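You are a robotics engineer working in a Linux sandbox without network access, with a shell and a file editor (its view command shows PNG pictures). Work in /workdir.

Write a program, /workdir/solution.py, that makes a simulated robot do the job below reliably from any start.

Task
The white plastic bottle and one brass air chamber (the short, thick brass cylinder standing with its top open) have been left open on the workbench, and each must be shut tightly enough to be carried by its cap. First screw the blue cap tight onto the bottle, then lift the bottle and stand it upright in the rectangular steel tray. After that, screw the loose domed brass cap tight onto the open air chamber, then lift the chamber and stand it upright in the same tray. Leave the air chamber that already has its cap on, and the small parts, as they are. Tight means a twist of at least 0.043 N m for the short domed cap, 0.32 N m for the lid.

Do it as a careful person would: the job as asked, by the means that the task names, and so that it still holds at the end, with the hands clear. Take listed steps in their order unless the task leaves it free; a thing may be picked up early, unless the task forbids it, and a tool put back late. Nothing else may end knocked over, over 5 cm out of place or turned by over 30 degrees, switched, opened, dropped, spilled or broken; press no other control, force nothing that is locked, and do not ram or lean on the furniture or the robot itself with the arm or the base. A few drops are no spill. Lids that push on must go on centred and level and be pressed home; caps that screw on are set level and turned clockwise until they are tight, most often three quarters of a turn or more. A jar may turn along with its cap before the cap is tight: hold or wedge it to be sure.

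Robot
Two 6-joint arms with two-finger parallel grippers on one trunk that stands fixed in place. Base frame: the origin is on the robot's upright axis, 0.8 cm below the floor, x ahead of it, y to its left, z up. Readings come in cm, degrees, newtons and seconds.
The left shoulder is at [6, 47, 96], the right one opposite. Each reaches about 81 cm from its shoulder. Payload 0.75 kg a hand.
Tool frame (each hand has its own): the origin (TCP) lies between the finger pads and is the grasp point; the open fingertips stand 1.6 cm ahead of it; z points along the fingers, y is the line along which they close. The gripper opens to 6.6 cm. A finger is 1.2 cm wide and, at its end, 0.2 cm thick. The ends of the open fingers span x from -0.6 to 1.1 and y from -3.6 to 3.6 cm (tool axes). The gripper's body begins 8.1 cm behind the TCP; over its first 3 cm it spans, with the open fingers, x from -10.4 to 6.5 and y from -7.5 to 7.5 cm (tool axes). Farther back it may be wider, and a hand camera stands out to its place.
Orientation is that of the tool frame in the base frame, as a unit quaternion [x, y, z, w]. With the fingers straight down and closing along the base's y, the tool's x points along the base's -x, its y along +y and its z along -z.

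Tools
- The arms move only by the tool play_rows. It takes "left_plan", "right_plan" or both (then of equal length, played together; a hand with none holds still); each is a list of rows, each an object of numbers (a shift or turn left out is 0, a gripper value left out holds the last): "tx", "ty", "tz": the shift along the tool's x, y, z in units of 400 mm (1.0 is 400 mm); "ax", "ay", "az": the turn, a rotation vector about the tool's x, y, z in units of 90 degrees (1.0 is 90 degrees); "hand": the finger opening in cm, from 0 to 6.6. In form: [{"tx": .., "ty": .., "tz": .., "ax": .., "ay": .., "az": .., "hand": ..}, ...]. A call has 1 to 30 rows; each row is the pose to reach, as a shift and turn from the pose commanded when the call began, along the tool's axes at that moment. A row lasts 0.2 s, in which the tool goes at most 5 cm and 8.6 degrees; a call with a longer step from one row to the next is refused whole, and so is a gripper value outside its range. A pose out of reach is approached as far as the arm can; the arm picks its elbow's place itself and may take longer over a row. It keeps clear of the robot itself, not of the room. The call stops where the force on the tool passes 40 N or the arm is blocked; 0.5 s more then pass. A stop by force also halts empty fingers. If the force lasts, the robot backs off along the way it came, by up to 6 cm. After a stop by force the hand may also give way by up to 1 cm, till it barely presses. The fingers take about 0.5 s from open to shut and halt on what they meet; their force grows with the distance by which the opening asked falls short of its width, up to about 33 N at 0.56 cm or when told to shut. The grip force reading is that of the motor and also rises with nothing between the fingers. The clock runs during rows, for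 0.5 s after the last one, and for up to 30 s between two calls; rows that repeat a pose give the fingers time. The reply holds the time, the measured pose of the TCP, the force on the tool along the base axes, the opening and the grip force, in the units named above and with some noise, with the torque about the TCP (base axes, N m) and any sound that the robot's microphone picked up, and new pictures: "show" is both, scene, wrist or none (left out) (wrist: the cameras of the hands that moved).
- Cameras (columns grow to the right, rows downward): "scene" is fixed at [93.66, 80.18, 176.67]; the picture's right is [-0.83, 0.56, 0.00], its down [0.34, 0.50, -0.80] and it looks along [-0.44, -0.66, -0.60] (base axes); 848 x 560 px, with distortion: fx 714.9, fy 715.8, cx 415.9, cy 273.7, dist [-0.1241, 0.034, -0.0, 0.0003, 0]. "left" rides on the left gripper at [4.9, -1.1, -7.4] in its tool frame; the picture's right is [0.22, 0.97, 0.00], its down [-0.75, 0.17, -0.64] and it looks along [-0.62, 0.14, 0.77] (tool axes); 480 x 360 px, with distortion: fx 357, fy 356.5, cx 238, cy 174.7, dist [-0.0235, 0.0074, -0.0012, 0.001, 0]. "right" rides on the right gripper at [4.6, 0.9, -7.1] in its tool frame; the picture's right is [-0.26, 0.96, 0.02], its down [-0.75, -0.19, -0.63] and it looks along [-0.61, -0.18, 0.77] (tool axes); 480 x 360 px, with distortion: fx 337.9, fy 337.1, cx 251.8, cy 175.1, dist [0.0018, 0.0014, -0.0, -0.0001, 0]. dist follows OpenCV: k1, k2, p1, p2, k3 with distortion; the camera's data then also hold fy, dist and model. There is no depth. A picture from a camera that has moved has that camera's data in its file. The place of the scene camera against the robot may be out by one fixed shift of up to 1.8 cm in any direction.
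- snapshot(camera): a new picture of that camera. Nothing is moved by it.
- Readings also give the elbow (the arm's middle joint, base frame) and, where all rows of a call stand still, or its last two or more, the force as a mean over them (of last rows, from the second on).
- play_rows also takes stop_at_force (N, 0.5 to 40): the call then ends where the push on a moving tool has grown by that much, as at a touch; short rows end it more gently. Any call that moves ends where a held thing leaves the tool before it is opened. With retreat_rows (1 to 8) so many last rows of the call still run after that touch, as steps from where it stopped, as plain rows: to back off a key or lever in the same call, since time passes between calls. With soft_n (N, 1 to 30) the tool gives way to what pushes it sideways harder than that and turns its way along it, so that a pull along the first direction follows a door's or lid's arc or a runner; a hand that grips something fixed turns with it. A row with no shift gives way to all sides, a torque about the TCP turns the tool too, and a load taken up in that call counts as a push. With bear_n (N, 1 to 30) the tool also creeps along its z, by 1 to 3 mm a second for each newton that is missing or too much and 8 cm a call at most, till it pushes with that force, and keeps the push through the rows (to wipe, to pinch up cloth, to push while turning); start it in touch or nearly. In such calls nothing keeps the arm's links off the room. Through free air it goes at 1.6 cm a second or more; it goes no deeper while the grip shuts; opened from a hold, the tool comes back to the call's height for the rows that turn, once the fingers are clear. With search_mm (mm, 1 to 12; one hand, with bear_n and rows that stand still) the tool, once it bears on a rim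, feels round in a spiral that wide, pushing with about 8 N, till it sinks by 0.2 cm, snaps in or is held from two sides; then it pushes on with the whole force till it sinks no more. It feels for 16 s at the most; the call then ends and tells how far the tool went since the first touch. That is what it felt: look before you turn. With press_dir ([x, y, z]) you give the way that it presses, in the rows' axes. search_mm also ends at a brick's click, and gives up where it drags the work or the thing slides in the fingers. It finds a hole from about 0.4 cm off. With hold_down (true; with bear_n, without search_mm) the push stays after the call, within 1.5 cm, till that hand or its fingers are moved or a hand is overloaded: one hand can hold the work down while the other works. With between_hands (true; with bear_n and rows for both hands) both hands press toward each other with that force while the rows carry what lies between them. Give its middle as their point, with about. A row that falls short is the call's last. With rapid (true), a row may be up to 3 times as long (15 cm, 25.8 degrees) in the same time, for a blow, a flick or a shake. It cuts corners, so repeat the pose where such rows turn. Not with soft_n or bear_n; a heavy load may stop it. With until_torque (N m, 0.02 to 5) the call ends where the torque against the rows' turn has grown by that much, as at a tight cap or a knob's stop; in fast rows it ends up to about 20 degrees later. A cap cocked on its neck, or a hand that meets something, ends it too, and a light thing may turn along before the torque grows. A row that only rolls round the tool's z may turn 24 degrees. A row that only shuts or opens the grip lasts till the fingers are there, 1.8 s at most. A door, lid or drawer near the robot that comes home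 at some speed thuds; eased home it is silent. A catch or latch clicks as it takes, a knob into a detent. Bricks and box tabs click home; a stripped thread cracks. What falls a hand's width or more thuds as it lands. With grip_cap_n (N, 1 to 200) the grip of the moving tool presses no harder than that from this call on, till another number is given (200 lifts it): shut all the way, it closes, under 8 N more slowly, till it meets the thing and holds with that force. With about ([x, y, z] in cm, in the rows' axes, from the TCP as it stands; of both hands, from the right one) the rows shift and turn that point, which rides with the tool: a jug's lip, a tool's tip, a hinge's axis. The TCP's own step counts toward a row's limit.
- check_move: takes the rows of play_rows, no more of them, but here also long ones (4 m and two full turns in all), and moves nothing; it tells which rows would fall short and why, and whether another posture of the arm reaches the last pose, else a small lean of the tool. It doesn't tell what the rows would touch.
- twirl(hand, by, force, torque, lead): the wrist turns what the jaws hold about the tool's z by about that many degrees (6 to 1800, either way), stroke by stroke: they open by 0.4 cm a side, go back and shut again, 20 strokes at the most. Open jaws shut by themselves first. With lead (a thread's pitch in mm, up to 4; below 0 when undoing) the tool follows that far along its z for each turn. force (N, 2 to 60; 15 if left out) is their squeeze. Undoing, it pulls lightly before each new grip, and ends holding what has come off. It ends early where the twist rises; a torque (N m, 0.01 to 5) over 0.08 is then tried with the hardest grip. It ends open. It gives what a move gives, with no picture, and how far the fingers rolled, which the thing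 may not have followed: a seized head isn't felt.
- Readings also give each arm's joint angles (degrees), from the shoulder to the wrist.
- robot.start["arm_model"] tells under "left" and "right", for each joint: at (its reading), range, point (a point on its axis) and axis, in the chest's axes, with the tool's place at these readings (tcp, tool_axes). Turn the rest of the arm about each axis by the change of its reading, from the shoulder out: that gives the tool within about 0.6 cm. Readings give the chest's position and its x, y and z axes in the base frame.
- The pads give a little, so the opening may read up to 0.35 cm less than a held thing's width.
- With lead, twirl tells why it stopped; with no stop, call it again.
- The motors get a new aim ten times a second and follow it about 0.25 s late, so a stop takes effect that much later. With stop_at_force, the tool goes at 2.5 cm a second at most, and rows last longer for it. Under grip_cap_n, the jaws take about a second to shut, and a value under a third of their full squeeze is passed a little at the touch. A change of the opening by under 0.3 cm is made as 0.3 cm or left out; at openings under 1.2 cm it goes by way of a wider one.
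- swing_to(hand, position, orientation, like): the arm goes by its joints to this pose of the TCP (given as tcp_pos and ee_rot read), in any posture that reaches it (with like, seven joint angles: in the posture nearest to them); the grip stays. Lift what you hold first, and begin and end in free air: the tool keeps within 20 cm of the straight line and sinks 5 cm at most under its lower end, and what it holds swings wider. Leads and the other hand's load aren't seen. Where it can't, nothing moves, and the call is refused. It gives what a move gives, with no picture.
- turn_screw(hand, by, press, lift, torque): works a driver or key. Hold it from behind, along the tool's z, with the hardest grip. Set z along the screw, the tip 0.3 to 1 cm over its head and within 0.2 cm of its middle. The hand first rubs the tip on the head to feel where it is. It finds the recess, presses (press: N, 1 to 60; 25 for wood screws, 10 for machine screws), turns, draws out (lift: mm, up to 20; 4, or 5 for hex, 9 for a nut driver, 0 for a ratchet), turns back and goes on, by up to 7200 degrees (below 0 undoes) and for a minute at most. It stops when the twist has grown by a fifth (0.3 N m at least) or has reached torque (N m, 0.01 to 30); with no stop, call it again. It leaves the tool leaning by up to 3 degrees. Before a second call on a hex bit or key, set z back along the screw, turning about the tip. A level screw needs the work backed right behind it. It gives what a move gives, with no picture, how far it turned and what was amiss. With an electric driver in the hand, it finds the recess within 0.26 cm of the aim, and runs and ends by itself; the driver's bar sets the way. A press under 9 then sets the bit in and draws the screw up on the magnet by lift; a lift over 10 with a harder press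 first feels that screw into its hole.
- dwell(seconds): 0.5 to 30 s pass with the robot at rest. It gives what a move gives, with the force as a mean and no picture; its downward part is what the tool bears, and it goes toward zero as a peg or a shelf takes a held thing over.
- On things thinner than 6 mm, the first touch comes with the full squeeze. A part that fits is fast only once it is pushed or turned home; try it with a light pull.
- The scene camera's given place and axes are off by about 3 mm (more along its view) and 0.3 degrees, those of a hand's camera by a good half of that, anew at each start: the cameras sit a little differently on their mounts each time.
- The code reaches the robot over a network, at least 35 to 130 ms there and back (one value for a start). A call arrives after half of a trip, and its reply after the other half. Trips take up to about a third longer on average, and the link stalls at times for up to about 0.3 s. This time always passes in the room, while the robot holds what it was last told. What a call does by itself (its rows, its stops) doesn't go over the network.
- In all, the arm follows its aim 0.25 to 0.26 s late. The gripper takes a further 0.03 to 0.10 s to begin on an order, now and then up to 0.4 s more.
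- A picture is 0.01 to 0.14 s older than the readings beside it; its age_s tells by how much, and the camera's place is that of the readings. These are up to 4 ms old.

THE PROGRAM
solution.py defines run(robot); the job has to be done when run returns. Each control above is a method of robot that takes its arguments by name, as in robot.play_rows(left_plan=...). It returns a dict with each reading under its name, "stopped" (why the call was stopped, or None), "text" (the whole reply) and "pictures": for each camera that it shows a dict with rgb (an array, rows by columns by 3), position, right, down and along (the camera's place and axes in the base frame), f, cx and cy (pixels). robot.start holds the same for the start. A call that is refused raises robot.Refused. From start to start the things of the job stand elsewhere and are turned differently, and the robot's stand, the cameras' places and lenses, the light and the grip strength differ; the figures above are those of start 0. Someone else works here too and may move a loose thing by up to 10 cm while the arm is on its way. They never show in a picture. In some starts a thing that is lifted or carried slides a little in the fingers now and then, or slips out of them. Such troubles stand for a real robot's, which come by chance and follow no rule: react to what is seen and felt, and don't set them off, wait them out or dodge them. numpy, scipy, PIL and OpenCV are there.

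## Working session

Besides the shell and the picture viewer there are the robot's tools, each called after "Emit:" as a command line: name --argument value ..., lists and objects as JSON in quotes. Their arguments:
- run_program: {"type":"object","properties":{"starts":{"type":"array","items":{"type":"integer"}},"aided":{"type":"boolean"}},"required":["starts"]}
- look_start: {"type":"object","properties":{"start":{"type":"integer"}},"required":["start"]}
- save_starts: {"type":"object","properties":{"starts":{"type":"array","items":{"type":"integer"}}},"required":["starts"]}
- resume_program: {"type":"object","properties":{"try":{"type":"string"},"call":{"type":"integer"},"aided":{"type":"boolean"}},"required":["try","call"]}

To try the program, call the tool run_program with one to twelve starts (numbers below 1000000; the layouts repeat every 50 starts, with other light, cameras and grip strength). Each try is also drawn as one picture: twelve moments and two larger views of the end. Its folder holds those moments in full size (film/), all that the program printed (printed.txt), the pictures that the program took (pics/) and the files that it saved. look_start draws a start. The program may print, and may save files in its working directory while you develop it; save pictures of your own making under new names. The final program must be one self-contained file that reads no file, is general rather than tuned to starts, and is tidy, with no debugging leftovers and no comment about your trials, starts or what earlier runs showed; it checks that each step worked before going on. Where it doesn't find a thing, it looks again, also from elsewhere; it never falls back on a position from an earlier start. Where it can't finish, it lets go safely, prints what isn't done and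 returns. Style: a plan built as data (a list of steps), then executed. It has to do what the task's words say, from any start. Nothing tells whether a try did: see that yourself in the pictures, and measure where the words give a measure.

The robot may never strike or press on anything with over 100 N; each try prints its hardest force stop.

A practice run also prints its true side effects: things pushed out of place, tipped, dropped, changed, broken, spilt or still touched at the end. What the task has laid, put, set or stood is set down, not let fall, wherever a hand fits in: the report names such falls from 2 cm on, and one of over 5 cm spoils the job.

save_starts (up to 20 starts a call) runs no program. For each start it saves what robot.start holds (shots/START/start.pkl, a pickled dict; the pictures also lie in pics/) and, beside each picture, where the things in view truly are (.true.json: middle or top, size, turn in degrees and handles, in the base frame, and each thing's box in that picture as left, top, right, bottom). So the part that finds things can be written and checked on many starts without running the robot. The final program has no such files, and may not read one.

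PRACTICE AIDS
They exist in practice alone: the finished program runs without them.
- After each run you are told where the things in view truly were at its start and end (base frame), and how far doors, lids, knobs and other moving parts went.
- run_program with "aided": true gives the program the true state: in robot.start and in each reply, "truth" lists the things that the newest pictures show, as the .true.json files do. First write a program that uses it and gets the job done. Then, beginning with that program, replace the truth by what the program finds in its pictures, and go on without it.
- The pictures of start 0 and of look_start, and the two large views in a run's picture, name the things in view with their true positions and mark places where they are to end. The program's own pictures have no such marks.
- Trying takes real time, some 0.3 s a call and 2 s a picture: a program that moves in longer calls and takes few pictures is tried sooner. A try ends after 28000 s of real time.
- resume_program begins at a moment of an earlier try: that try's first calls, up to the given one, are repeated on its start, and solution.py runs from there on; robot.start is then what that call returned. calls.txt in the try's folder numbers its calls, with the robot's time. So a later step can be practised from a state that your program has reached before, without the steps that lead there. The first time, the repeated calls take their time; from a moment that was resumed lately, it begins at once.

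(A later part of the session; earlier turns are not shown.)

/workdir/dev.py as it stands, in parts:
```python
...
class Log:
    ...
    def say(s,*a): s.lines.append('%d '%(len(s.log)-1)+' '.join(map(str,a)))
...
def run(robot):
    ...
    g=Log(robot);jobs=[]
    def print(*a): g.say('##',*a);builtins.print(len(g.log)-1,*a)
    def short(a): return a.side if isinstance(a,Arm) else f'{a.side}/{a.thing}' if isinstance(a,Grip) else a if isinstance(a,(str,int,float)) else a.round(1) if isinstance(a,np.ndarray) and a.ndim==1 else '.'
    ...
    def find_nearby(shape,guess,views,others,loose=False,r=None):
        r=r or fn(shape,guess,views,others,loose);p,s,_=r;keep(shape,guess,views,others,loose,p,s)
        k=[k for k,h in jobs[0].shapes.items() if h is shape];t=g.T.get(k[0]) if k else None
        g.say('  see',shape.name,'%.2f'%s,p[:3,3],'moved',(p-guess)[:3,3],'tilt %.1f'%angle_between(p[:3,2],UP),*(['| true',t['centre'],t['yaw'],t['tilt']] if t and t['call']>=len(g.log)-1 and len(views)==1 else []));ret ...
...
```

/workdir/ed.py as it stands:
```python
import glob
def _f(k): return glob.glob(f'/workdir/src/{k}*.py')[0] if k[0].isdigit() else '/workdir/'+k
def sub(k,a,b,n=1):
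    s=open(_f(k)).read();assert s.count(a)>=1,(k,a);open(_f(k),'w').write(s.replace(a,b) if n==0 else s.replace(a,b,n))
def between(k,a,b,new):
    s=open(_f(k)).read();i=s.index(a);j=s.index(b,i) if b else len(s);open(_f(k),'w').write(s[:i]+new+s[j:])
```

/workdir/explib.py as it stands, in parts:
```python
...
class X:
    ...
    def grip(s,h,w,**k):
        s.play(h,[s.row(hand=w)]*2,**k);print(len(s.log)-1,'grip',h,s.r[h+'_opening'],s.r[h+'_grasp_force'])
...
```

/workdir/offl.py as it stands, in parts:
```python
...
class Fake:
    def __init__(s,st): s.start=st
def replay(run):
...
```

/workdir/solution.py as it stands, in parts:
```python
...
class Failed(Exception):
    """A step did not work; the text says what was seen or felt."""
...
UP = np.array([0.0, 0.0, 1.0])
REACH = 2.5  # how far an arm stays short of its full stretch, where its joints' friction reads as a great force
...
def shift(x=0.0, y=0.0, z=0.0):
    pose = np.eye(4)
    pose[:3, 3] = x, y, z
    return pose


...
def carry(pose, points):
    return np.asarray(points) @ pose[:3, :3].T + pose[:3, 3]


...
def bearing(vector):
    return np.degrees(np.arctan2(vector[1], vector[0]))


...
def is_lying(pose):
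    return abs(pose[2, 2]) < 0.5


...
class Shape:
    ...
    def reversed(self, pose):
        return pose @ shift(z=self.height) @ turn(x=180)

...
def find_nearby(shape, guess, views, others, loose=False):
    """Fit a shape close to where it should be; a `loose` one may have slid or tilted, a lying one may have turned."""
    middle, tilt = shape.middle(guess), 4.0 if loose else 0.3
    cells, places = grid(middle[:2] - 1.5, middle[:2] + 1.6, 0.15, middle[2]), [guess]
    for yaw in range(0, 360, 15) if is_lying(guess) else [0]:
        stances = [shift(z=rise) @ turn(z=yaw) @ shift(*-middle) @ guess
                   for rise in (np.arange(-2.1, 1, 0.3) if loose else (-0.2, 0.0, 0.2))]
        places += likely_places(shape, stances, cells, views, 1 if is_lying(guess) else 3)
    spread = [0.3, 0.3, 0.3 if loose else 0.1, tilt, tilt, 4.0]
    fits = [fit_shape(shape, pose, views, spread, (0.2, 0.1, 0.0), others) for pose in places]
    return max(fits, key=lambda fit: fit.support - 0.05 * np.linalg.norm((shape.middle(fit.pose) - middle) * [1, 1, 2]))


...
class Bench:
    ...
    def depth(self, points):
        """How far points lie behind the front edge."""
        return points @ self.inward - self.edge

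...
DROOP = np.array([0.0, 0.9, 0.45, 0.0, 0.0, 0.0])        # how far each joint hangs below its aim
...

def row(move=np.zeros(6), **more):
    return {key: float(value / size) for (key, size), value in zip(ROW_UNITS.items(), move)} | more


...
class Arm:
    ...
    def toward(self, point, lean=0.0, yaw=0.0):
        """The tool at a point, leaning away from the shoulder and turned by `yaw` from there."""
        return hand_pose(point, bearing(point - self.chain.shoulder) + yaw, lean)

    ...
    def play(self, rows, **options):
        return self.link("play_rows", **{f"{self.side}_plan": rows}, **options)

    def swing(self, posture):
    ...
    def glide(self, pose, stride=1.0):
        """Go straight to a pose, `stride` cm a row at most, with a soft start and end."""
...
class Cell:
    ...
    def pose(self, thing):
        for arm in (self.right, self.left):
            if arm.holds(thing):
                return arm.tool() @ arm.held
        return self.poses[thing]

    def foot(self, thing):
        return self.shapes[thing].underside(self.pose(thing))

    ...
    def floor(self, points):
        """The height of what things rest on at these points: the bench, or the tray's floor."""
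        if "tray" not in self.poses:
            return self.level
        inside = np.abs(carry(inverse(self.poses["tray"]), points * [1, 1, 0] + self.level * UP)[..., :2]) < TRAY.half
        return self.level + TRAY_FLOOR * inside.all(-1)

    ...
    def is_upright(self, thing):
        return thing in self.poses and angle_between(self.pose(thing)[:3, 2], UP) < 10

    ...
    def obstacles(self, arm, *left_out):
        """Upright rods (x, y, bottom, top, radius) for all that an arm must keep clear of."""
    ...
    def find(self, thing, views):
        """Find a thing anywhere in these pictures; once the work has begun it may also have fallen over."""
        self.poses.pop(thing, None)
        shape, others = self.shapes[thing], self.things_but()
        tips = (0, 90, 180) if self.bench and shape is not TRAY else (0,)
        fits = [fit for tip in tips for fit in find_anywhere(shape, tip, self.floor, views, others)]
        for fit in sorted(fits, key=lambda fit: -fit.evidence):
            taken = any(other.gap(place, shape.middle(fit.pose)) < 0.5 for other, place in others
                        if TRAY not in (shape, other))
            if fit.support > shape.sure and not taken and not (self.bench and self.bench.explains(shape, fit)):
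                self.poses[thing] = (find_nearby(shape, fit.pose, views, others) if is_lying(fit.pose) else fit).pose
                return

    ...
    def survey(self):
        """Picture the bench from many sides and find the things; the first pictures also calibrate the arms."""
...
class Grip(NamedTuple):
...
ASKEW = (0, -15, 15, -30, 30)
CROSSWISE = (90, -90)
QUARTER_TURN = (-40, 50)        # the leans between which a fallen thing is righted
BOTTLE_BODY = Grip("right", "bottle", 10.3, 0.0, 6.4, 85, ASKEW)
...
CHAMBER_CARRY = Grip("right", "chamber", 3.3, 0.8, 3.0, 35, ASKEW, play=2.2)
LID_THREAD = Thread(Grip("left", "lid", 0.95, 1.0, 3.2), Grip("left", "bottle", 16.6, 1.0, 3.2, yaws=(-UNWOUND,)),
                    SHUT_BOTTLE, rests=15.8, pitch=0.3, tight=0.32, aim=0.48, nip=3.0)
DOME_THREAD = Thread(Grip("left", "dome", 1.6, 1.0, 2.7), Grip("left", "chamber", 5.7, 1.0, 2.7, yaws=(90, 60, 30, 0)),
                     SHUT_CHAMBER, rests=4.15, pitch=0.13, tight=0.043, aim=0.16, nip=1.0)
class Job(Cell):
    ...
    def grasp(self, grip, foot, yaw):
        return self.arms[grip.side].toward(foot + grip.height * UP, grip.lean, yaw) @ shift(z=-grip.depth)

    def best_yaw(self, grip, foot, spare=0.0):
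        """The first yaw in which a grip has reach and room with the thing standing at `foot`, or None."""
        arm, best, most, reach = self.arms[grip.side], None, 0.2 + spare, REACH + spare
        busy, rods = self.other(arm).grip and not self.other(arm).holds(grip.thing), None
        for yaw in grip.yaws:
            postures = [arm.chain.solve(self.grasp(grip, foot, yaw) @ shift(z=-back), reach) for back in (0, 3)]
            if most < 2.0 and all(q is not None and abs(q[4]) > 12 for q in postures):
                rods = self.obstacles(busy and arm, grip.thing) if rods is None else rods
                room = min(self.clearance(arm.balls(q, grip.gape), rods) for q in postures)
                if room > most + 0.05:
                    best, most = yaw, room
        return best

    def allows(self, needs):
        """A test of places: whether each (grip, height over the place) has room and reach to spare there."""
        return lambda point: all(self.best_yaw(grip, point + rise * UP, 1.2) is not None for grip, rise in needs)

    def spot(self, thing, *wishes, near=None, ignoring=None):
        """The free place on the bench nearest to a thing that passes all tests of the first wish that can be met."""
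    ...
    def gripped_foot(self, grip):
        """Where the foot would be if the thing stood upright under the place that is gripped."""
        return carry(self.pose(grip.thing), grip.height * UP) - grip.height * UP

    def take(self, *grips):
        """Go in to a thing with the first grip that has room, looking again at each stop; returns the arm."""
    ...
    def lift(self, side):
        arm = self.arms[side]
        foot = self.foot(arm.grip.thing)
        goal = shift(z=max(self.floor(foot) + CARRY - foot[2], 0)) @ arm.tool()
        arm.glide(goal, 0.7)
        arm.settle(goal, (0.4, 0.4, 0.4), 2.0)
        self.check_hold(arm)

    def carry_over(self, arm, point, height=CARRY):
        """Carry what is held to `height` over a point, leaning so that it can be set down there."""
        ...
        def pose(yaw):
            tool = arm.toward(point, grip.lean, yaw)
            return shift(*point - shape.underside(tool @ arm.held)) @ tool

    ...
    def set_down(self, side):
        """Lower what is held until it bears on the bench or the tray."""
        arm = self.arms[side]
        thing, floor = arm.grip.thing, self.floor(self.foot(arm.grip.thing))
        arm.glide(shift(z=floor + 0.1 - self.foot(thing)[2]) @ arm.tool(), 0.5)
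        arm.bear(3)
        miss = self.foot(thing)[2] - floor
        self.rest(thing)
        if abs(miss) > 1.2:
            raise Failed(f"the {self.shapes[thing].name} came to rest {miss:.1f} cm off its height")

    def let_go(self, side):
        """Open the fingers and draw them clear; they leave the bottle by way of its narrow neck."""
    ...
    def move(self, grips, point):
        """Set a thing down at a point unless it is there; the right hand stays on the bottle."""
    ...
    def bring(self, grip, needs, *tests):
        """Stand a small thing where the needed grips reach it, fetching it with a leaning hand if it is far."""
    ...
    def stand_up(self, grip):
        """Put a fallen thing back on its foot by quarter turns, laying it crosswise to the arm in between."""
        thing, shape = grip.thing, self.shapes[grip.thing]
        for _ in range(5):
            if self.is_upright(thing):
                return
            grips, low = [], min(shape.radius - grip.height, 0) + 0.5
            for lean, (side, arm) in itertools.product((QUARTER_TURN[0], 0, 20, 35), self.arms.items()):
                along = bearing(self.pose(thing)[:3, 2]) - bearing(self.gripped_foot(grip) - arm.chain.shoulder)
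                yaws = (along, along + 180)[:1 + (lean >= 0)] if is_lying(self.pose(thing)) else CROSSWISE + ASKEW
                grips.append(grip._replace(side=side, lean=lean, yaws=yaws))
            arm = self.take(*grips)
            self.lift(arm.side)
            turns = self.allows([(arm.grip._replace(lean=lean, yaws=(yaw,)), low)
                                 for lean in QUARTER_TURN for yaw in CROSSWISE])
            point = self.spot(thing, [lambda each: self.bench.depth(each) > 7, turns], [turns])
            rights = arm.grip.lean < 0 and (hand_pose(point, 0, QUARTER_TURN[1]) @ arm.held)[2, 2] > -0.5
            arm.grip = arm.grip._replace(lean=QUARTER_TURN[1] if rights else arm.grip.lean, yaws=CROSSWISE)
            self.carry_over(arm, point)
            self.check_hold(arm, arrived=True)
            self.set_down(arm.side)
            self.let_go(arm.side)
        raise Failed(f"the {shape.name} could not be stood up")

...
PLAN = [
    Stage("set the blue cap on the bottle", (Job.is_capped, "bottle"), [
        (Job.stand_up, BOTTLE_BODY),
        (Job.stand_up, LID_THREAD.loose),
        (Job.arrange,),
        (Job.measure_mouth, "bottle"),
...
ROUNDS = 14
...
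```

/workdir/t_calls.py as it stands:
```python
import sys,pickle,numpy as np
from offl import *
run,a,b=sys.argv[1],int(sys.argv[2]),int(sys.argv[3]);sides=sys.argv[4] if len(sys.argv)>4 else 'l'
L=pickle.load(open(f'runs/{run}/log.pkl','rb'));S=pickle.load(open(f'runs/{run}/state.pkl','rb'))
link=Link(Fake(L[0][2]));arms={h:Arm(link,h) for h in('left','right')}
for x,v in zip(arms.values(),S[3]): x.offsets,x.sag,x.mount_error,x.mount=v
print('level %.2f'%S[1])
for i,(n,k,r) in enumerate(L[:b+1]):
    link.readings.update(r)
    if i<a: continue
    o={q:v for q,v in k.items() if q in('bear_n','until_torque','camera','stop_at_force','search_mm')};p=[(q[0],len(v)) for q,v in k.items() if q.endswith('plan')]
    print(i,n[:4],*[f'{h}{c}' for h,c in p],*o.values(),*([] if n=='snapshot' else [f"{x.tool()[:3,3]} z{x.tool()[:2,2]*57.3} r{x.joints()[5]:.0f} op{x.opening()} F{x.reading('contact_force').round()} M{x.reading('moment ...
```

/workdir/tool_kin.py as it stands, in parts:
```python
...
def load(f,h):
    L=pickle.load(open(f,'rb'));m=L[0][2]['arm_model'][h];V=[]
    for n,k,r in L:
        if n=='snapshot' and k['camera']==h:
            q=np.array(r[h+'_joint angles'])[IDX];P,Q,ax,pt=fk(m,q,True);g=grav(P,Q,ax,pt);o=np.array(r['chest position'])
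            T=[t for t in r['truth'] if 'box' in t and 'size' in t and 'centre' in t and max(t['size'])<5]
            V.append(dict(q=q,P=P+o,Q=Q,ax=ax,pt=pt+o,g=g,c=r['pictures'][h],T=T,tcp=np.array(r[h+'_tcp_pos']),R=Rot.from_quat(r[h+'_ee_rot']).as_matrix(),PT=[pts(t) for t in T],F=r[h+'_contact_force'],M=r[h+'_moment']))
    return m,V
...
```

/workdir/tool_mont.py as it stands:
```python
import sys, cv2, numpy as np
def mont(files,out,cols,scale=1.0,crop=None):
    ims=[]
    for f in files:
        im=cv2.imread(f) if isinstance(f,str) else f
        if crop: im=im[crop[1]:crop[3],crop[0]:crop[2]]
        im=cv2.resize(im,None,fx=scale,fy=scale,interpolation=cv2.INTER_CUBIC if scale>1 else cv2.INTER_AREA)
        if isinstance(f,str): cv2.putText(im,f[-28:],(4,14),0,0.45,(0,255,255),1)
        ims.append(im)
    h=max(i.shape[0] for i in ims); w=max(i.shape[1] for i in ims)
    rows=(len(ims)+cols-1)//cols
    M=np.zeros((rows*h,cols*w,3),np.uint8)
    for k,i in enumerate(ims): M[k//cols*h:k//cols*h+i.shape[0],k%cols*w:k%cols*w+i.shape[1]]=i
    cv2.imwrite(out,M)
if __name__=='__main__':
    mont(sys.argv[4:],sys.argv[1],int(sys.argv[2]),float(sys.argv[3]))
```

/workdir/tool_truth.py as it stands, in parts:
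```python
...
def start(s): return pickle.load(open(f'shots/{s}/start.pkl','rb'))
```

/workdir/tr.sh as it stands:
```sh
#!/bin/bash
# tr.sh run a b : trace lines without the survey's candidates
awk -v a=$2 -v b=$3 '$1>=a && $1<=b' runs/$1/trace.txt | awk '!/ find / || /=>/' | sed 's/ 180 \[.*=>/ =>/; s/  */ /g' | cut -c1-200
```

Emit:
resume_program --try "019_start2" --call 195 --aided true

```text
start 2: the program ran to its end; ended at 1069 s after 358 calls; force stops 1, the hardest at 40 N; side effects: none; picture: runs/021_start2/film.png
truly, at the start (base frame, cm): bottle of cleaning concentrate middle [35.5, 10.5, 95.9], turned 108.0 degrees; parts tray top [35.9, -5.9, 87.9], turned -72.0 degrees; air chamber middle [47.2, 23.4, 89.6], turned -84.0 degrees; short domed cap middle [39.1, 34.8, 89.5], turned -87.0 degrees; lid middle [36.9, 19.7, 88.3], turned -87.0 degrees; hand pump middle [61.4, -42.1, 99.8], slid to -0.0 (shut 0.0, open 4.0); clamp ram middle [61.8, -32.0, 104.5], slid to 0.0 (shut 0.0, open 3.2); threaded pipe nipple middle [53.7, 20.4, 88.1], turned -73.0 degrees; lid of the wax tin middle [56.9, -51.3, 89.5], turned -87.0 degrees; threaded pipe nipple middle [54.3, 19.2, 88.1], turned -74.0 degrees; threaded pipe nipple middle [54.9, 18.1, 88.1], turned -74.0 degrees; clamp lever middle [63.7, -29.7, 108.5], turned to 0.0 degrees (shut 0.0, open 90.0); tin of wax middle [56.9, -51.3, 88.6], turned -87.0 degrees; threaded pipe nipple middle [55.3, 16.7, 88.1], turned -77.0 degrees; threaded pipe nipple middle [57.7, 22.3, 88.1], turned -69.0 degrees; threaded pipe nipple middle [55.5, 15.4, 88.1], turned -78.0 degrees
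truly, at the end (base frame, cm): bottle of cleaning concentrate middle [35.4, -2.7, 96.3], turned 100.0 degrees; air chamber middle [35.6, -10.1, 90.0], turned 129.0 degrees; short domed cap middle [35.6, -10.1, 93.6], turned -24.0 degrees; hand pump middle [61.4, -42.1, 99.8], slid to -0.0 (shut 0.0, open 4.0); clamp ram middle [61.8, -32.0, 104.5], slid to 0.0 (shut 0.0, open 3.2); lid middle [35.4, -2.7, 104.2], turned 143.0 degrees; clamp lever middle [63.7, -29.7, 108.5], turned to 0.0 degrees (shut 0.0, open 90.0); wire basket middle [54.0, 58.7, 92.1], turned -87.0 degrees; lid of the wax tin middle [56.9, -51.3, 89.5], turned -87.0 degrees; sealing pad middle [61.8, -32.0, 97.8], slid to -0.0 (shut 0.0, open 1.3)
truly, parts that move: hand pump slides from 0 (shut) to 40 (open) mm: -0 at the start, -0 to -0 on the way, -0 at the end; clamp ram slides from 0 (shut) to 32 (open) mm: 0 at the start, 0 to 0 on the way, 0 at the end; clamp lever turns from 0 (shut) to 90 (open) degrees: 0 at the start, 0 to 0 on the way, 0 at the end; sealing pad slides from 0 (shut) to 13 (open) mm: -0 at the start, -0 to -0 on the way, -0 at the end; vent button slides from 0 (shut) to 4 (open) mm: -0 at the start, -0 to -0 on the way, -0 at the end; gauge needle turns from 0 (shut) to 275 (open) degrees: -0 at the start, -0 to -0 on the way, -0 at the end; brass wire wheel turns from 0 (shut) to 360 (open) degrees: 0 at the start, 0 to 0 on the way, 0 at the end
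60 the left arm was stopped: stopped in row 4 (left hand): the held thing left the tool; the commanded pose is now the measured one
242 capped air chamber: tight at 0.16 N m
260 the right arm was stopped: stopped in row 3 (right hand): the force on the tool passed its limit at 40 N (the readings are from after the stop); the commanded pose is now the measured one
```

```bash
cd /workdir && export OMP_NUM_THREADS=1; ./tr.sh 021_start2 51 160 | grep -v "find capped\|find tray\|find air"; ./tr.sh 021_start2 248 275;  python t_calls.py 021_start2 55 62 l "sho" | cut -c1-200; python t_calls.py 021_start2 250 264 r "air" | cut -c1-200
```

```text
51 see domed cap 0.68 [38.29 15.21 88.67] moved [ 0.13 0.03 -0.02] tilt 90.0 => [39.7 16.6] 90 | true [40.3, 16.5, 88.8] 90
51 survey -> t511
54 see domed cap 0.69 [38.41 15.22 88.72] moved [0.11 0.01 0.04] tilt 89.7 | true [40.3, 16.5, 88.8] 133.0 90
57 see domed cap 0.73 [38.44 15.22 88.72] moved [ 0.03 -0.01 0.01] tilt 89.5 | true [40.3, 16.5, 88.8] 133.0 90
59 take left/dome -> l[39.66 16.34 89.83] roll-85 op2.55 lean0 t553
60 ! stopped in row 4 (left hand): the held thing left the tool; the commanded pose is now the measured one
60 ## the left arm was stopped: stopped in row 4 (left hand): the held thing left the tool; the commanded pose is now the measured one
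62 let_go left -> t559
64 leave -> t564
115 see domed cap 0.73 [41.2 11.49 88.68] moved [-0.01 0.01 0. ] tilt 89.8 => [42.6 12.9] 90 | true [43.2, 12.8, 88.8] 90
115 survey -> t622
118 see domed cap 0.67 [41.26 11.52 88.58] moved [ 0.07 0.04 -0.1 ] tilt 89.4 | true [43.2, 12.8, 88.8] -46.0 90
121 see domed cap 0.69 [41.29 11.54 88.71] moved [0.03 0.02 0.13] tilt 89.3 | true [43.2, 12.8, 88.8] -46.0 90
124 take left/dome -> l[42.34 12.54 89.55] roll-87 op2.55 lean0 t665
126 see domed cap 0.73 [41.3 11.49 90.51] moved [ 0.02 -0.07 0.12] tilt 89.5 | true [43.2, 12.8, 90.5] -46.0 89
126 lift left -> l[42.31 12.57 91.23] roll-87 op2.55 lean0 t667
128 carry_over left [36.5 19.5 87.3] -> l[36.1 19.29 91.52] roll-90 op2.52 lean0 t670
129 see domed cap 0.63 [35.21 18.14 90.69] moved [ 0.05 -0. -0.11] tilt 88.4 | true [36.9, 19.6, 90.8] -42.0 91
131 set_down left -> l[36.03 19.14 89.59] roll-90 op2.52 lean0 t674
133 let_go left -> t678
135 see domed cap 0.69 [35.09 18.11 88.96] moved [-0.05 0.11 0.26] tilt 89.9 | true [36.8, 19.5, 88.8] -42.0 90
138 see domed cap 0.73 [35.05 18.09 88.94] moved [-0.04 -0.01 -0.02] tilt 89.6 | true [36.8, 19.5, 88.8] -42.0 90
141 take left/dome -> l[36.5 19.77 89.68] roll-55 op2.55 lean-40 t690
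143 see domed cap 0.60 [35.08 18.11 90.55] moved [ 0.07 -0.02 -0.06] tilt 88.9 | true [36.8, 19.5, 90.5] -42.0 89
143 lift left -> l[36.49 19.78 91.35] roll-57 op2.55 lean-40 t692
145 carry_over left [36.4 19.6 87.3] -> l[35.75 19.05 91.53] roll-127 op2.55 lean50 t701
146 see domed cap 0.67 [36.33 19.67 89.37] moved [-0. 0.07 0.03] tilt 1.2 | true [36.8, 19.5, 91.4] -45.0 0
148 set_down left -> l[35.76 19.06 89.55] roll-129 op2.55 lean50 t704
150 let_go left -> t708
153 see air chamber 0.84 [48.44 24.3 87.53] moved [0.1 0.03 0.14] tilt 1.3 | true [48.9, 24.1, 89.6] -87.0 0
156 see domed cap 0.65 [36.28 19.67 87.4 ] moved [-0.05 0.03 0.05] tilt 0.1 | true [36.8, 19.5, 89.5] -45.0 0
159 see domed cap 0.76 [36.29 19.66 87.48] moved [ 0. -0.01 0.08] tilt 0.2 | true [36.8, 19.5, 89.5] -45.0 0
248 let_go left -> t890
251 see capped air chamber 0.69 [34.37 13.49 87.74] moved [-0.28 0.08 0.4 ] tilt 0.2 | true [35.2, 13.8, 89.6] 83.0 0
253 see capped air chamber 0.72 [34.33 13.58 87.66] moved [-0.04 0.09 -0.08] tilt 0.9 | true [35.2, 13.8, 89.6] 83.0 0
256 take right/chamber -> r[33.98 13.39 91.58] roll44 op2.95 lean35 t905
258 see capped air chamber 0.63 [34.57 13.65 89.05] moved [ 0.28 0.14 -0.08] tilt 3.5 | true [35.2, 13.8, 91.1] 83.0 0
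258 lift right -> r[33.97 13.3 93.04] roll43 op2.95 lean35 t906
259 see capped air chamber 0.64 [34.59 13.67 89.06] moved [0.02 0.02 0.01] tilt 3.9 | true [35.2, 13.8, 91.1] 83.0 0
260 ! stopped in row 3 (right hand): the force on the tool passed its limit at 40 N (the readings are from after the stop); the commanded pose is now the measured one
260 ## the right arm was stopped: stopped in row 3 (right hand): the force on the tool passed its limit at 40 N (the readings are from after the stop); the commanded pose is now the measured one
261 see capped air chamber 0.63 [34.51 13.09 89.29] moved [ 0.18 0.07 -0.15] tilt 4.8 | true [34.9, 13.1, 91.3] 83.0 1
264 carry_over right [34.2 13. 87.3] -> r[33.87 12.43 93.39] roll1 op2.95 lean35 t914
266 set_down right -> r[33.89 12.71 91.6 ] roll1 op2.95 lean35 t918
268 let_go right -> t921
270 leave -> t926Traceback (most recent call last):
  File "/workdir/t_calls.py", line 5, in <module>
    link=Link(Fake(L[0][2]));arms={h:Arm(link,h) for h in('left','right')}
                                     ~~~^^^^^^^^
  File "<string>", line 701, in __init__
KeyError: 'left'
Traceback (most recent call last):
  File "/workdir/t_calls.py", line 5, in <module>
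    link=Link(Fake(L[0][2]));arms={h:Arm(link,h) for h in('left','right')}
                                     ~~~^^^^^^^^
  File "<string>", line 701, in __init__
KeyError: 'left'
```

```bash
cd /workdir && export OMP_NUM_THREADS=1; python - <<'E'
from ed import *
sub('offl.py','''    def __init__(s,st): s.start=st''','''    def __init__(s,st): s.start=st if 'left' in (st.get('pictures') or {}) else dict(pickle.load(open('/workdir/shots/0/start.pkl','rb')),**{k:v for k,v in st.items() if k!='pictures'})''')
E
python t_calls.py 021_start2 57 62 l "sho" | cut -c1-200; python t_calls.py 021_start2 256 264 r | cut -c1-200; cat t_force.py; ./tr.sh 021_start2 322 345 | grep -v see
```

```text
level 87.35
57 snap left ('short d', [40.3, 16.5, 88.8], 133.0, 90)
58 play l6 [39.66 16.33 89.87] z[ 0.13 -0.22] r-85 op5.1 F[ 1. -1.  5.] M[ 0.19  0.28 -0.03] ('short d', [40.3, 16.5, 88.8], 133.0, 90)
59 play l2 [39.66 16.34 89.83] z[-0.09 -0.3 ] r-85 op2.55 F[-8.  6.  2.] M[-0.22 -0.28  0.04] ('short d', [40.4, 16.4, 88.8], 134.0, 90)
60 play l4 [39.72 16.38 91.83] z[-0.1  -0.16] r-85 op0.0 F[0. 0. 0.] M[-0.03  0.18  0.  ] ('short d', [42.2, 13.8, 88.8], -46.0, 90)
61 play l2 [39.73 16.4  91.84] z[-0.1  -0.16] r-85 op5.15 F[ 5. -4.  2.] M[ 0.09  0.24 -0.02] ('short d', [43.2, 12.8, 88.8], -46.0, 90)
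62 play l9 [39.57 16.5  96.49] z[-1.23  0.8 ] r-85 op5.15 F[ 1. -0. -8.] M[-0.19 -0.26 -0.02] ('short d', [43.2, 12.8, 88.8], -46.0, 90)
level 87.35
256 play r2 [33.98 13.39 91.58] z[26.82 19.13] r44 op2.95 F[ -7. -17.   1.] M[-0.3   0.06 -0.15]
257 play r4 [33.97 13.3  93.04] z[26.7  18.84] r43 op2.95 F[ -5. -12.  -8.] M[ 0.3  -0.18  0.07]
258 snap right
259 snap right
260 play r3 [33.73 12.7  93.44] z[26.52 18.23] r43 op2.95 F[-10. -32.  -6.] M[ 0.31 -0.13  0.12]
261 snap right
262 play r14 [34.26 12.51 91.67] z[13.8  28.52] r1 op2.95 F[14. 30.  1.] M[-0.34  0.07 -0.03]
263 play r1 [34.01 12.52 92.42] z[13.77 28.86] r1 op2.95 F[13. 26. -3.] M[ 0.3  -0.2   0.01]
264 play r1 [33.87 12.43 93.39] z[13.8  29.29] r1 op2.95 F[15. 30.  0.] M[-0.48  0.1   0.05]
import sys
from offl import *
bins=[0,1,1.5,2,3,4,6,9,30];print(bins)
for run in sys.argv[1:]:
    L=pickle.load(open(f'runs/{run}/log.pkl','rb'));link=Link(Fake(L[0][2]));arms={h:Arm(link,h) for h in('left','right')};D={h:[] for h in arms}
    T0={t['name']:t for t in L[0][2]['truth'] if t['name'] in NM};mv=[]
    for i,(n,k,r) in enumerate(L):
        link.readings.update(r)
        for h,a in arms.items():
            if f'{h}_plan' in k or k.get('hand')==h: D[h].append((a.chain.upper+a.chain.fore-np.linalg.norm(a.chain.links(a.joints())[2][:3,3]-a.chain.shoulder),np.linalg.norm(a.reading('contact_force'))))
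    print(run[9:],*[' '.join('%2.0f'%max([f for d,f in D[h] if lo<=d<hi],default=0) for lo,hi in zip(bins,bins[1:]))+' |' for h in arms])
322 find capped bottle => [34.9 -2.7] 0 | true [35.4, -2.7, 96.3] 0
322 find tray 0 [35.2 -5.9] 0.70 420 [ 63.9 -41.9] 0.44 17 => [35.2 -5.9] 0 | true [35.9, -5.9, 88.6] 0
322 find capped air chamber => [34.3 13.6] 0 | true [34.9, 13.5, 89.6] 0
322 survey -> t986
332 take right/chamber -> r[33.96 13.11 91.4 ] roll45 op2.95 lean35 t1032
334 lift right -> r[33.86 13.04 92.67] roll43 op2.95 lean35 t1033
338 carry_over right [ 34.9 -10.7 87.7] 3.2 -> r[ 34.56 -10.75 95.01] roll-0 op2.95 lean35 t1043
344 set_down right -> r[ 34.78 -10.69 91.76] roll-1 op2.95 lean35 t1051
```

```bash
cd /workdir && export OMP_NUM_THREADS=1 OPENBLAS_NUM_THREADS=1 && cat > e9.py <<'E'
from ed import *
sub('80','0.2 + spare, REACH + spare','0.2 + spare, REACH + 2 * spare')
sub('60','''        return self.link("play_rows", **{f"{self.side}_plan": rows}, **options)
''','''        """Play rows; a stop or a push leaves the joints' aim where they stand."""
        reply = self.link("play_rows", **{f"{self.side}_plan": rows}, **options)
        if reply["stopped"] or "bear_n" in options:
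            self.slack = DROOP
        return reply
''')
sub('80','''            grips, low = [], min(shape.radius - grip.height, 0) + 0.5
            for lean, (side, arm) in itertools.product((QUARTER_TURN[0], 0, 20, 35), self.arms.items()):
                along = bearing(self.pose(thing)[:3, 2]) - bearing(self.gripped_foot(grip) - arm.chain.shoulder)
                yaws = (along, along + 180)[:1 + (lean >= 0)] if is_lying(self.pose(thing)) else CROSSWISE + ASKEW
                grips.append(grip._replace(side=side, lean=lean, yaws=yaws))
''','''            grips, lying, low = [], is_lying(self.pose(thing)), min(shape.radius - grip.height, 0) + 0.8
            height = grip.height if lying else shape.height - grip.height
            for lean, (side, arm) in itertools.product((QUARTER_TURN[0], 0, 20, 35), self.arms.items()):
                along = bearing(self.pose(thing)[:3, 2]) - bearing(self.foot(thing) - arm.chain.shoulder)
                yaws = (along, along + 180)[:1 + (lean >= 0)] if lying else CROSSWISE + ASKEW
                grips.append(Grip(side, thing, height, min(grip.depth, 0.7), grip.width, lean, yaws))
''')
E
python e9.py; cat > inj.py <<'E'
def inject(g):
    done=set()
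    def lay(self,grip,times):
        thing=grip.thing;sh=self.shapes[thing];grip=grip._replace(depth=min(grip.depth,.7));low=min(sh.radius-grip.height,0)+.8
        need=[(grip._replace(lean=l,yaws=(y,)),low) for l in QUARTER_TURN for y in CROSSWISE]
        if thing=='bottle':
            self.move([BOTTLE_BODY],self.spot(thing,[lambda p:self.bench.depth(p)>10 and cdist([p[:2]],self.obstacles(None,thing)[:,:2]).min()>12,self.allows(need)]));self.let_go('right')
        else: self.bring(grip,need,lambda p:self.bench.depth(p)>8)
        for i in range(times):
            arm=self.take(grip._replace(lean=50,yaws=(90,),height=max(grip.height,1.3) if not i else sh.height-grip.height));self.lift(arm.side);p=np.r_[self.foot(thing)[:2],self.level]
            arm.grip=arm.grip._replace(lean=-40);self.carry_over(arm,p);self.set_down(arm.side);self.let_go(arm.side)
    def once(self,*todo):
        if todo in done: return
        done.add(todo)
        for t in todo: lay(self,*t)
        raise Failed('injected %d'%len(done))
    L=CHAMBER_CARRY._replace(side='left')
    if g.start['left_tcp_pos'][0]*100%2<1 or 1:
        PLAN[0].steps.insert(0,(once,(LID_THREAD.loose,2),(DOME_THREAD.loose,2),(L,1)))
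        PLAN[1].steps.append((once,(BOTTLE_BODY,1)))
        PLAN[4].steps.append((once,(L,1)))
    globals().update(ROUNDS=9)
E
cat src/*.py dev.py inj.py > solution.py
```

```text
(no output)
```

Emit:
run_program --starts '[0,5]' --aided true

```text
start 0: the program ran to its end; ended at 1104 s after 598 calls; force stops 0; side effects: none; picture: runs/022_start0/film.png
truly, at the start (base frame, cm): bottle of cleaning concentrate middle [50.4, 3.6, 97.2], turned 74.0 degrees; parts tray top [46.7, -12.8, 89.2], turned -160.0 degrees; air chamber middle [50.9, 18.6, 90.9], turned 3.0 degrees; lid middle [41.7, 14.5, 89.6], turned -90.0 degrees; short domed cap middle [44.6, 29.5, 90.8], turned -90.0 degrees; steel parts tray middle [46.7, -12.8, 89.9], turned -160.0 degrees; threaded pipe nipple middle [58.5, 14.3, 89.5], turned -76.0 degrees; threaded pipe nipple middle [59.0, 13.1, 89.5], turned -77.0 degrees; threaded pipe nipple middle [59.6, 11.9, 89.5], turned -77.0 degrees; threaded pipe nipple middle [59.9, 10.5, 89.5], turned -80.0 degrees; threaded pipe nipple middle [60.0, 9.2, 89.5], turned -81.0 degrees; threaded pipe nipple middle [60.6, 8.0, 89.5], turned -79.0 degrees; threaded pipe nipple middle [62.6, 16.0, 89.5], turned -72.0 degrees; threaded pipe nipple middle [60.7, 6.7, 89.5], turned -80.0 degrees; threaded pipe nipple middle [61.0, 5.5, 89.5], turned -79.0 degrees; threaded pipe nipple middle [63.5, 14.6, 89.5], turned -80.0 degrees
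truly, at the end (base frame, cm): bottle of cleaning concentrate middle [50.4, 3.6, 97.2], turned 74.0 degrees; parts tray top [46.7, -12.8, 89.2], turned -160.0 degrees; air chamber middle [50.9, 18.6, 90.9], turned 3.0 degrees; short domed cap middle [44.6, 29.5, 90.8], turned -90.0 degrees; lid middle [39.4, 15.4, 90.4], turned -43.0 degrees; clamp ram middle [63.8, -38.5, 105.8], slid to 0.0 (shut 0.0, open 3.2); hand pump middle [62.9, -48.5, 101.1], slid to -0.0 (shut 0.0, open 4.0)
truly, parts that move: clamp ram slides from 0 (shut) to 32 (open) mm: 0 at the start, 0 to 0 on the way, 0 at the end; hand pump slides from 0 (shut) to 40 (open) mm: -0 at the start, -0 to -0 on the way, -0 at the end; cleaner timer turns from 0 (shut) to 270 (open) degrees: 0 at the start, 0 to 0 on the way, 0 at the end; clamp lever turns from 0 (shut) to 90 (open) degrees: 0 at the start, 0 to 0 on the way, 0 at the end; sealing pad slides from 0 (shut) to 13 (open) mm: -0 at the start, -0 to -0 on the way, -0 at the end; vent button slides from 0 (shut) to 4 (open) mm: -0 at the start, -0 to -0 on the way, -0 at the end; gauge needle turns from 0 (shut) to 275 (open) degrees: -0 at the start, -0 to -0 on the way, -0 at the end
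95 the blue cap is not seen where it should be
168 the left hand cannot reach [42.9 14.6 93.4]
308 the blue cap could not be stood up
450 the blue cap could not be stood up
596 the blue cap could not be stood up
598 not done: set the blue cap on the bottle; screw the blue cap tight; stand the bottle in the tray; set the domed cap on the air chamber; screw the domed cap tight; stand the air chamber in the tray

start 5: the program ran to its end; ended at 1120 s after 715 calls; force stops 8, the hardest at 50 N; side effects: none; picture: runs/022_start5/film.png
truly, at the start (base frame, cm): bottle of cleaning concentrate middle [30.7, 4.8, 96.3], turned 81.0 degrees; parts tray top [42.4, -19.7, 88.3], turned 150.0 degrees; air chamber middle [44.4, 32.0, 90.0], turned 47.0 degrees; lid middle [36.4, 18.1, 88.7], turned -88.0 degrees; short domed cap middle [38.7, 33.2, 89.9], turned -88.0 degrees; steel parts tray middle [42.4, -19.7, 89.0], turned 150.0 degrees; threaded pipe nipple middle [53.1, 18.6, 88.5], turned -74.0 degrees; threaded pipe nipple middle [53.7, 17.4, 88.5], turned -74.0 degrees; threaded pipe nipple middle [54.3, 16.3, 88.5], turned -74.0 degrees; threaded pipe nipple middle [54.7, 14.9, 88.5], turned -78.0 degrees; threaded pipe nipple middle [54.8, 13.6, 88.5], turned -78.0 degrees; threaded pipe nipple middle [55.5, 12.4, 88.5], turned -77.0 degrees; threaded pipe nipple middle [55.7, 11.2, 88.5], turned -78.0 degrees; threaded pipe nipple middle [57.2, 20.4, 88.5], turned -70.0 degrees; threaded pipe nipple middle [56.0, 9.9, 88.5], turned -77.0 degrees; threaded pipe nipple middle [58.1, 19.2, 88.5], turned -78.0 degrees
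truly, at the end (base frame, cm): bottle of cleaning concentrate middle [30.7, 4.8, 96.3], turned 81.0 degrees; parts tray top [42.4, -19.7, 88.3], turned 150.0 degrees; air chamber middle [44.4, 32.0, 90.0], turned 47.0 degrees; short domed cap middle [35.2, 33.3, 89.9], turned -85.0 degrees; lid middle [36.2, 41.8, 88.7], turned 89.0 degrees; steel parts tray middle [42.4, -19.7, 89.0], turned 150.0 degrees; clamp ram middle [60.6, -33.9, 104.9], slid to 0.0 (shut 0.0, open 3.2); hand pump middle [60.0, -43.9, 100.2], slid to -0.0 (shut 0.0, open 4.0); clamp lever middle [62.5, -31.6, 108.9], turned to 0.0 degrees (shut 0.0, open 90.0); sealing pad middle [60.6, -33.9, 98.2], slid to -0.0 (shut 0.0, open 1.3); lid of the wax tin middle [55.4, -53.1, 89.9], turned -88.0 degrees
truly, parts that move: clamp lever turns from 0 (shut) to 90 (open) degrees: 0 at the start, 0 to 0 on the way, 0 at the end; clamp ram slides from 0 (shut) to 32 (open) mm: 0 at the start, 0 to 0 on the way, 0 at the end; hand pump slides from 0 (shut) to 40 (open) mm: -0 at the start, -0 to -0 on the way, -0 at the end; sealing pad slides from 0 (shut) to 13 (open) mm: -0 at the start, -0 to -0 on the way, -0 at the end; vent button slides from 0 (shut) to 4 (open) mm: -0 at the start, -0 to -0 on the way, -0 at the end; brass wire wheel turns from 0 (shut) to 360 (open) degrees: 0 at the start, 0 to 0 on the way, 0 at the end; gauge needle turns from 0 (shut) to 275 (open) degrees: -0 at the start, -0 to -0 on the way, -0 at the end
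153 the domed cap slid in the fingers
228 the left arm was stopped: stopped in row 1 (left hand): the force on the tool passed its limit at 43 N (the readings are from after the stop); the commanded pose is now the measured one
302 the blue cap is not seen in the fingers
376 the left arm was stopped: stopped in row 1 (left hand): the force on the tool passed its limit at 40 N (the readings are from after the stop); the commanded pose is now the measured one
443 the left arm was stopped: stopped in row 1 (left hand): the force on the tool passed its limit at 40 N (the readings are from after the stop); the commanded pose is now the measured one
511 the left arm was stopped: stopped in row 1 (left hand): the force on the tool passed its limit at 41 N (the readings are from after the stop); the commanded pose is now the measured one
579 the left arm was stopped: stopped in row 1 (left hand): the force on the tool passed its limit at 40 N (the readings are from after the stop); the commanded pose is now the measured one
645 the left arm was stopped: stopped in row 1 (left hand): the force on the tool passed its limit at 40 N (the readings are from after the stop); the commanded pose is now the measured one
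713 the left arm was stopped: stopped in row 1 (left hand): the force on the tool passed its limit at 40 N (the readings are from after the stop); the commanded pose is now the measured one
715 not done: set the blue cap on the bottle; screw the blue cap tight; stand the bottle in the tray; set the domed cap on the air chamber; screw the domed cap tight; stand the air chamber in the tray
```

```bash
cd /workdir && export OMP_NUM_THREADS=1
./tr.sh 022_start0 50 235 | grep -v "find bottle\|find tray\|find air\|find dome" | sed 's/moved \[[^]]*\]//' | cut -c1-150
```

```text
52 find blue cap 0 [41.8 14.4] 0.93 176 [65.3 -8.7] 0.43 7 => [41.8 14.4] 0 | true [41.7, 14.5, 89.6] 0
52 survey -> t58
55 see blue cap 0.80 [41.84 14.25 88.75]  tilt 0.7 | true [41.7, 14.5, 89.6] -90.0 0
57 see blue cap 0.76 [41.85 14.26 88.78]  tilt 1.4 | true [41.7, 14.5, 89.6] -90.0 0
64 take left/lid -> l[41.81 14.31 90.44] roll-28 op2.98 lean0 t92
66 see blue cap 0.81 [41.95 14.55 90.54]  tilt 0.7 | true [41.7, 14.7, 91.4] -90.0 1
66 lift left -> l[41.86 14.57 92.21] roll-28 op2.98 lean0 t94
67 carry_over left [39.5 15. 88.9] -> l[39.47 15.01 92.84] roll1 op2.98 lean0 t96
68 see blue cap 0.92 [39.56 14.88 91.03]  tilt 0.5 | true [39.3, 15.1, 92.0] -121.0 0
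70 set_down left -> l[39.35 15. 90.48] roll2 op2.98 lean0 t100
72 let_go left -> t103
75 see blue cap 0.89 [39.41 14.86 88.87]  tilt 1.2 | true [39.2, 15.2, 89.6] -121.0 0
77 see blue cap 0.79 [39.46 14.92 88.81]  tilt 1.7 | true [39.2, 15.2, 89.6] -121.0 0
79 take left/lid -> l[39.14 14.5 90.62] roll-121 op3.06 lean50 t117
81 see blue cap 0.74 [39.67 15.2 90.62]  tilt 1.6 | true [39.3, 15.2, 91.4] -121.0 1
81 lift left -> l[39.11 14.62 92.43] roll-118 op3.06 lean50 t119
83 carry_over left [39.7 15.2 88.9] -> l[40.46 16.05 93.36] roll-63 op3.06 lean-40 t127
85 set_down left -> l[40.51 16.03 91. ] roll-60 op3.06 lean-40 t131
87 let_go left -> t134
92 see blue cap 0.58 [39.26 15.12 90.36]  tilt 90.5 | true [39.4, 15.7, 90.4] -43.0 90
95 see blue cap 0.48 [39.58 15.54 90.3 ]  tilt 89.9 | true [39.4, 15.7, 90.4] -43.0 90
95 ## the blue cap is not seen where it should be
97 leave -> t153
148 see blue cap 0.76 [38.99 15.02 90.44]  tilt 90.2 => [39.5 15.6] 90 | true [39.4, 15.7, 90.4] 90
148 survey -> t209
151 see blue cap 0.66 [40.12 15.99 90.42]  tilt 90.9 | true [39.4, 15.7, 90.4] -43.0 90
154 see blue cap 0.79 [40.14 16.04 90.42]  tilt 90.8 | true [39.4, 15.7, 90.4] -43.0 90
156 take left/lid -> l[39.7 15.66 90.77] roll-61 op2.99 lean-40 t252
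158 see blue cap 0.68 [40.14 16.01 92.4 ]  tilt 90.4 | true [39.4, 15.6, 92.5] -37.0 90
158 lift left -> l[39.75 15.59 92.84] roll-63 op2.99 lean-40 t253
159 carry_over left [39.6 15.4 88.9] -> l[39.78 15.55 92.94] roll-63 op2.99 lean-40 t254
160 see blue cap 0.69 [40.19 15.94 92.5 ]  tilt 90.3 | true [39.5, 15.6, 92.6] -37.0 90
162 set_down left -> l[39.83 15.59 90.78] roll-61 op2.99 lean-40 t258
164 let_go left -> t261
168 see blue cap 0.72 [40.42 16.85 90.54]  tilt 89.8 | true [39.7, 15.5, 90.4] -44.0 90
168 ## the left hand cannot reach [42.9 14.6 93.4]
170 leave -> t279
221 see blue cap 0.77 [39.23 14.81 90.45]  tilt 90.2 => [39.8 15.4] 90 | true [39.7, 15.5, 90.4] 90
221 survey -> t335
224 see blue cap 0.65 [40.39 15.8 90.53]  tilt 90.6 | true [39.7, 15.5, 90.4] -44.0 90
226 see blue cap 0.78 [40.37 15.81 90.39]  tilt 90.7 | true [39.7, 15.5, 90.4] -44.0 90
229 take left/lid -> l[39.99 15.4 90.9 ] roll-60 op3.04 lean-40 t377
231 see blue cap 0.75 [40.31 15.82 92.39]  tilt 90.8 | true [39.6, 15.5, 92.4] -46.0 90
231 lift left -> l[39.93 15.39 92.93] roll-62 op3.04 lean-40 t379
232 carry_over left [39.8 15.2 88.9] -> l[39.87 15.4 93.01] roll-63 op3.04 lean-40 t380
233 see blue cap 0.75 [40.25 15.82 92.46]  tilt 91.0 | true [39.6, 15.5, 92.5] -46.0 89
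235 set_down left -> l[39.99 15.34 90.89] roll-61 op3.04 lean-40 t383
```

```bash
cd /workdir && export OMP_NUM_THREADS=1; ./tr.sh 022_start5 205 380 | grep -v "find bottle\|find tray\|find air\|find dome" | sed 's/moved \[[^]]*\]//' | cut -c1-150; python t_calls.py 022_start5 372 376 l lid | cut -c1-200
```

```text
212 find blue cap => [32.1 42.9] 180 | true [32.9, 42.5, 88.7] 180
212 survey -> t300
215 see blue cap 0.92 [32.17 42.67 89.37]  tilt 179.5 | true [32.9, 42.5, 88.7] 42.0 180
217 see blue cap 0.89 [32.14 42.75 89.42]  tilt 179.1 | true [32.9, 42.5, 88.7] 42.0 180
228 ! stopped in row 1 (left hand): the force on the tool passed its limit at 43 N (the readings are from after the stop); the commanded pose is now t
228 ## the left arm was stopped: stopped in row 1 (left hand): the force on the tool passed its limit at 43 N (the readings are from after the stop); 
230 leave -> t354
281 find blue cap => [32.1 42.9] 180 | true [32.9, 42.5, 88.7] 180
281 survey -> t409
284 see blue cap 0.91 [32.17 42.69 89.39]  tilt 179.5 | true [32.9, 42.5, 88.7] 42.0 180
287 see blue cap 0.89 [32.15 42.76 89.44]  tilt 179.2 | true [32.9, 42.5, 88.7] 42.0 180
299 ! stopped in row 1 (left hand): the force on the tool passed its limit at 50 N (the readings are from after the stop); the commanded pose is now t
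299 take left/lid -> l[32.19 43.17 89.49] roll-43 op3.04 lean-40 t459
302 see blue cap 0.26 [32.25 43.39 90.32]  tilt 147.4 | true [33.3, 42.5, 88.7] 41.0 180
302 ## the blue cap is not seen in the fingers
303 see blue cap 0.18 [32.16 42.88 91.62]  tilt 178.5 | true [33.3, 42.5, 88.7] 41.0 180
304 carry_over left [32.1 42.8 87.9] -> l[32.15 43.08 91.34] roll-46 op3.19 lean-40 t463
306 set_down left -> l[32.56 42.83 90.39] roll-43 op3.21 lean-40 t466
308 let_go left -> t469
310 leave -> t474
361 find blue cap => [35.4 42.2] 180 | true [36.2, 41.8, 88.7] 180
361 survey -> t529
364 see blue cap 0.92 [35.5 42.01 89.38]  tilt 179.5 | true [36.2, 41.8, 88.7] 89.0 180
366 see blue cap 0.89 [35.52 42.08 89.43]  tilt 179.1 | true [36.2, 41.8, 88.7] 89.0 180
376 ! stopped in row 1 (left hand): the force on the tool passed its limit at 40 N (the readings are from after the stop); the commanded pose is now t
376 ## the left arm was stopped: stopped in row 1 (left hand): the force on the tool passed its limit at 40 N (the readings are from after the stop); 
378 leave -> t582
level 87.89
372 play l1 [35.74 42.67 89.5 ] z[ -4.91 -35.95] r-46 op5.48 F[17. 16. 20.] M[-0.21  0.76 -0.36] ('lid', [36.2, 41.8, 88.7], 89.0, 180)
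373 play l1 [35.72 42.62 89.52] z[ -5.1  -35.73] r-46 op5.48 F[-2.  9. 16.] M[0.13 0.18 0.02] ('lid', [36.2, 41.8, 88.7], 89.0, 180)
374 play l1 [35.64 42.54 89.5 ] z[ -5.65 -36.08] r-45 op5.5 F[-2.  9. 21.] M[ 0.26  0.24 -0.15] ('lid', [36.2, 41.8, 88.7], 89.0, 180)
375 play l1 [35.67 42.58 89.48] z[ -5.31 -36.26] r-46 op5.5 F[16. 19. 27.] M[-0.24  1.02 -0.7 ] ('lid', [36.2, 41.8, 88.7], 89.0, 180)
376 play l1 [35.69 42.63 89.5 ] z[ -5.23 -36.34] r-46 op5.59 F[-4. -1.  0.] M[0.03 0.05 0.  ] ('lid', [36.2, 41.8, 88.7], 89.0, 180)
```

```bash
cd /workdir && export OMP_NUM_THREADS=1 OPENBLAS_NUM_THREADS=1 && cat > e9.py <<'E'
from ed import *
sub('55','for yaw in range(0, 360, 15) if is_lying(guess) else [0]:','for yaw in range(-48, 49, 12) if is_lying(guess) else [0]:')
sub('70','''                self.poses[thing] = (find_nearby(shape, fit.pose, views, others) if is_lying(fit.pose) else fit).pose
''','''                ways = [fit.pose, shape.reversed(fit.pose)] if is_lying(fit.pose) else []
                fits = [fit] + [find_nearby(shape, pose, views, others) for pose in ways]
                self.poses[thing] = max(fits, key=lambda each: each.evidence).pose
''')
sub('60','''def row(move''','''def fingertip_height(tool):
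    return carry(tool, [(-0.6, 0, 1.6), (1.1, 0, 1.6)])[:, 2].min()


def row(move''')
sub('80','''        return self.arms[grip.side].toward(foot + grip.height * UP, grip.lean, yaw) @ shift(z=-grip.depth)
''','''        """The tool's pose for a grip, with the fingertips kept off the bench."""
        tool = self.arms[grip.side].toward(foot + grip.height * UP, grip.lean, yaw) @ shift(z=-grip.depth)
        return shift(z=max(self.floor(foot) + 0.3 - fingertip_height(tool), 0)) @ tool
''')
sub('80','''        arm.glide(shift(z=floor + 0.1 - self.foot(thing)[2]) @ arm.tool(), 0.5)
''','''        arm.glide(shift(z=floor + 0.1 - min(self.foot(thing)[2], fingertip_height(arm.tool()))) @ arm.tool(), 0.5)
''')
sub('80','''            self.let_go(arm.side)
        raise Failed(f"the {shape.name} could not be stood up")''','''            self.let_go(arm.side)
            if self.is_upright(thing):
                self.survey()
        raise Failed(f"the {shape.name} could not be stood up")''')
sub('80','''        for _ in range(5):
            if self.is_upright(thing)''','''        for _ in range(6):
            if self.is_upright(thing)''')
sub('dev.py',"def print(*a): g.say('##',*a);builtins.print(len(g.log)-1,*a)","def print(*a): g.say('##',*a);builtins.print(len(g.log)-1,' '.join(map(str,a)).split('; the comm')[0].split(' (the read')[0].replace('arm was stopped: stopped in ',''))")
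sub('inj.py','''        if todo in done: return
        done.add(todo)
        for t in todo: lay(self,*t)
''','''        todo=[t for t in todo if (t,len(self.tight)) not in done]
        if not todo: return
        for t in todo: done.add((t,len(self.tight)));lay(self,*t)
''')
sub('inj.py','ROUNDS=9','ROUNDS=10')
E
python e9.py; cat src/*.py dev.py inj.py > solution.py
```

```text
(no output)
```

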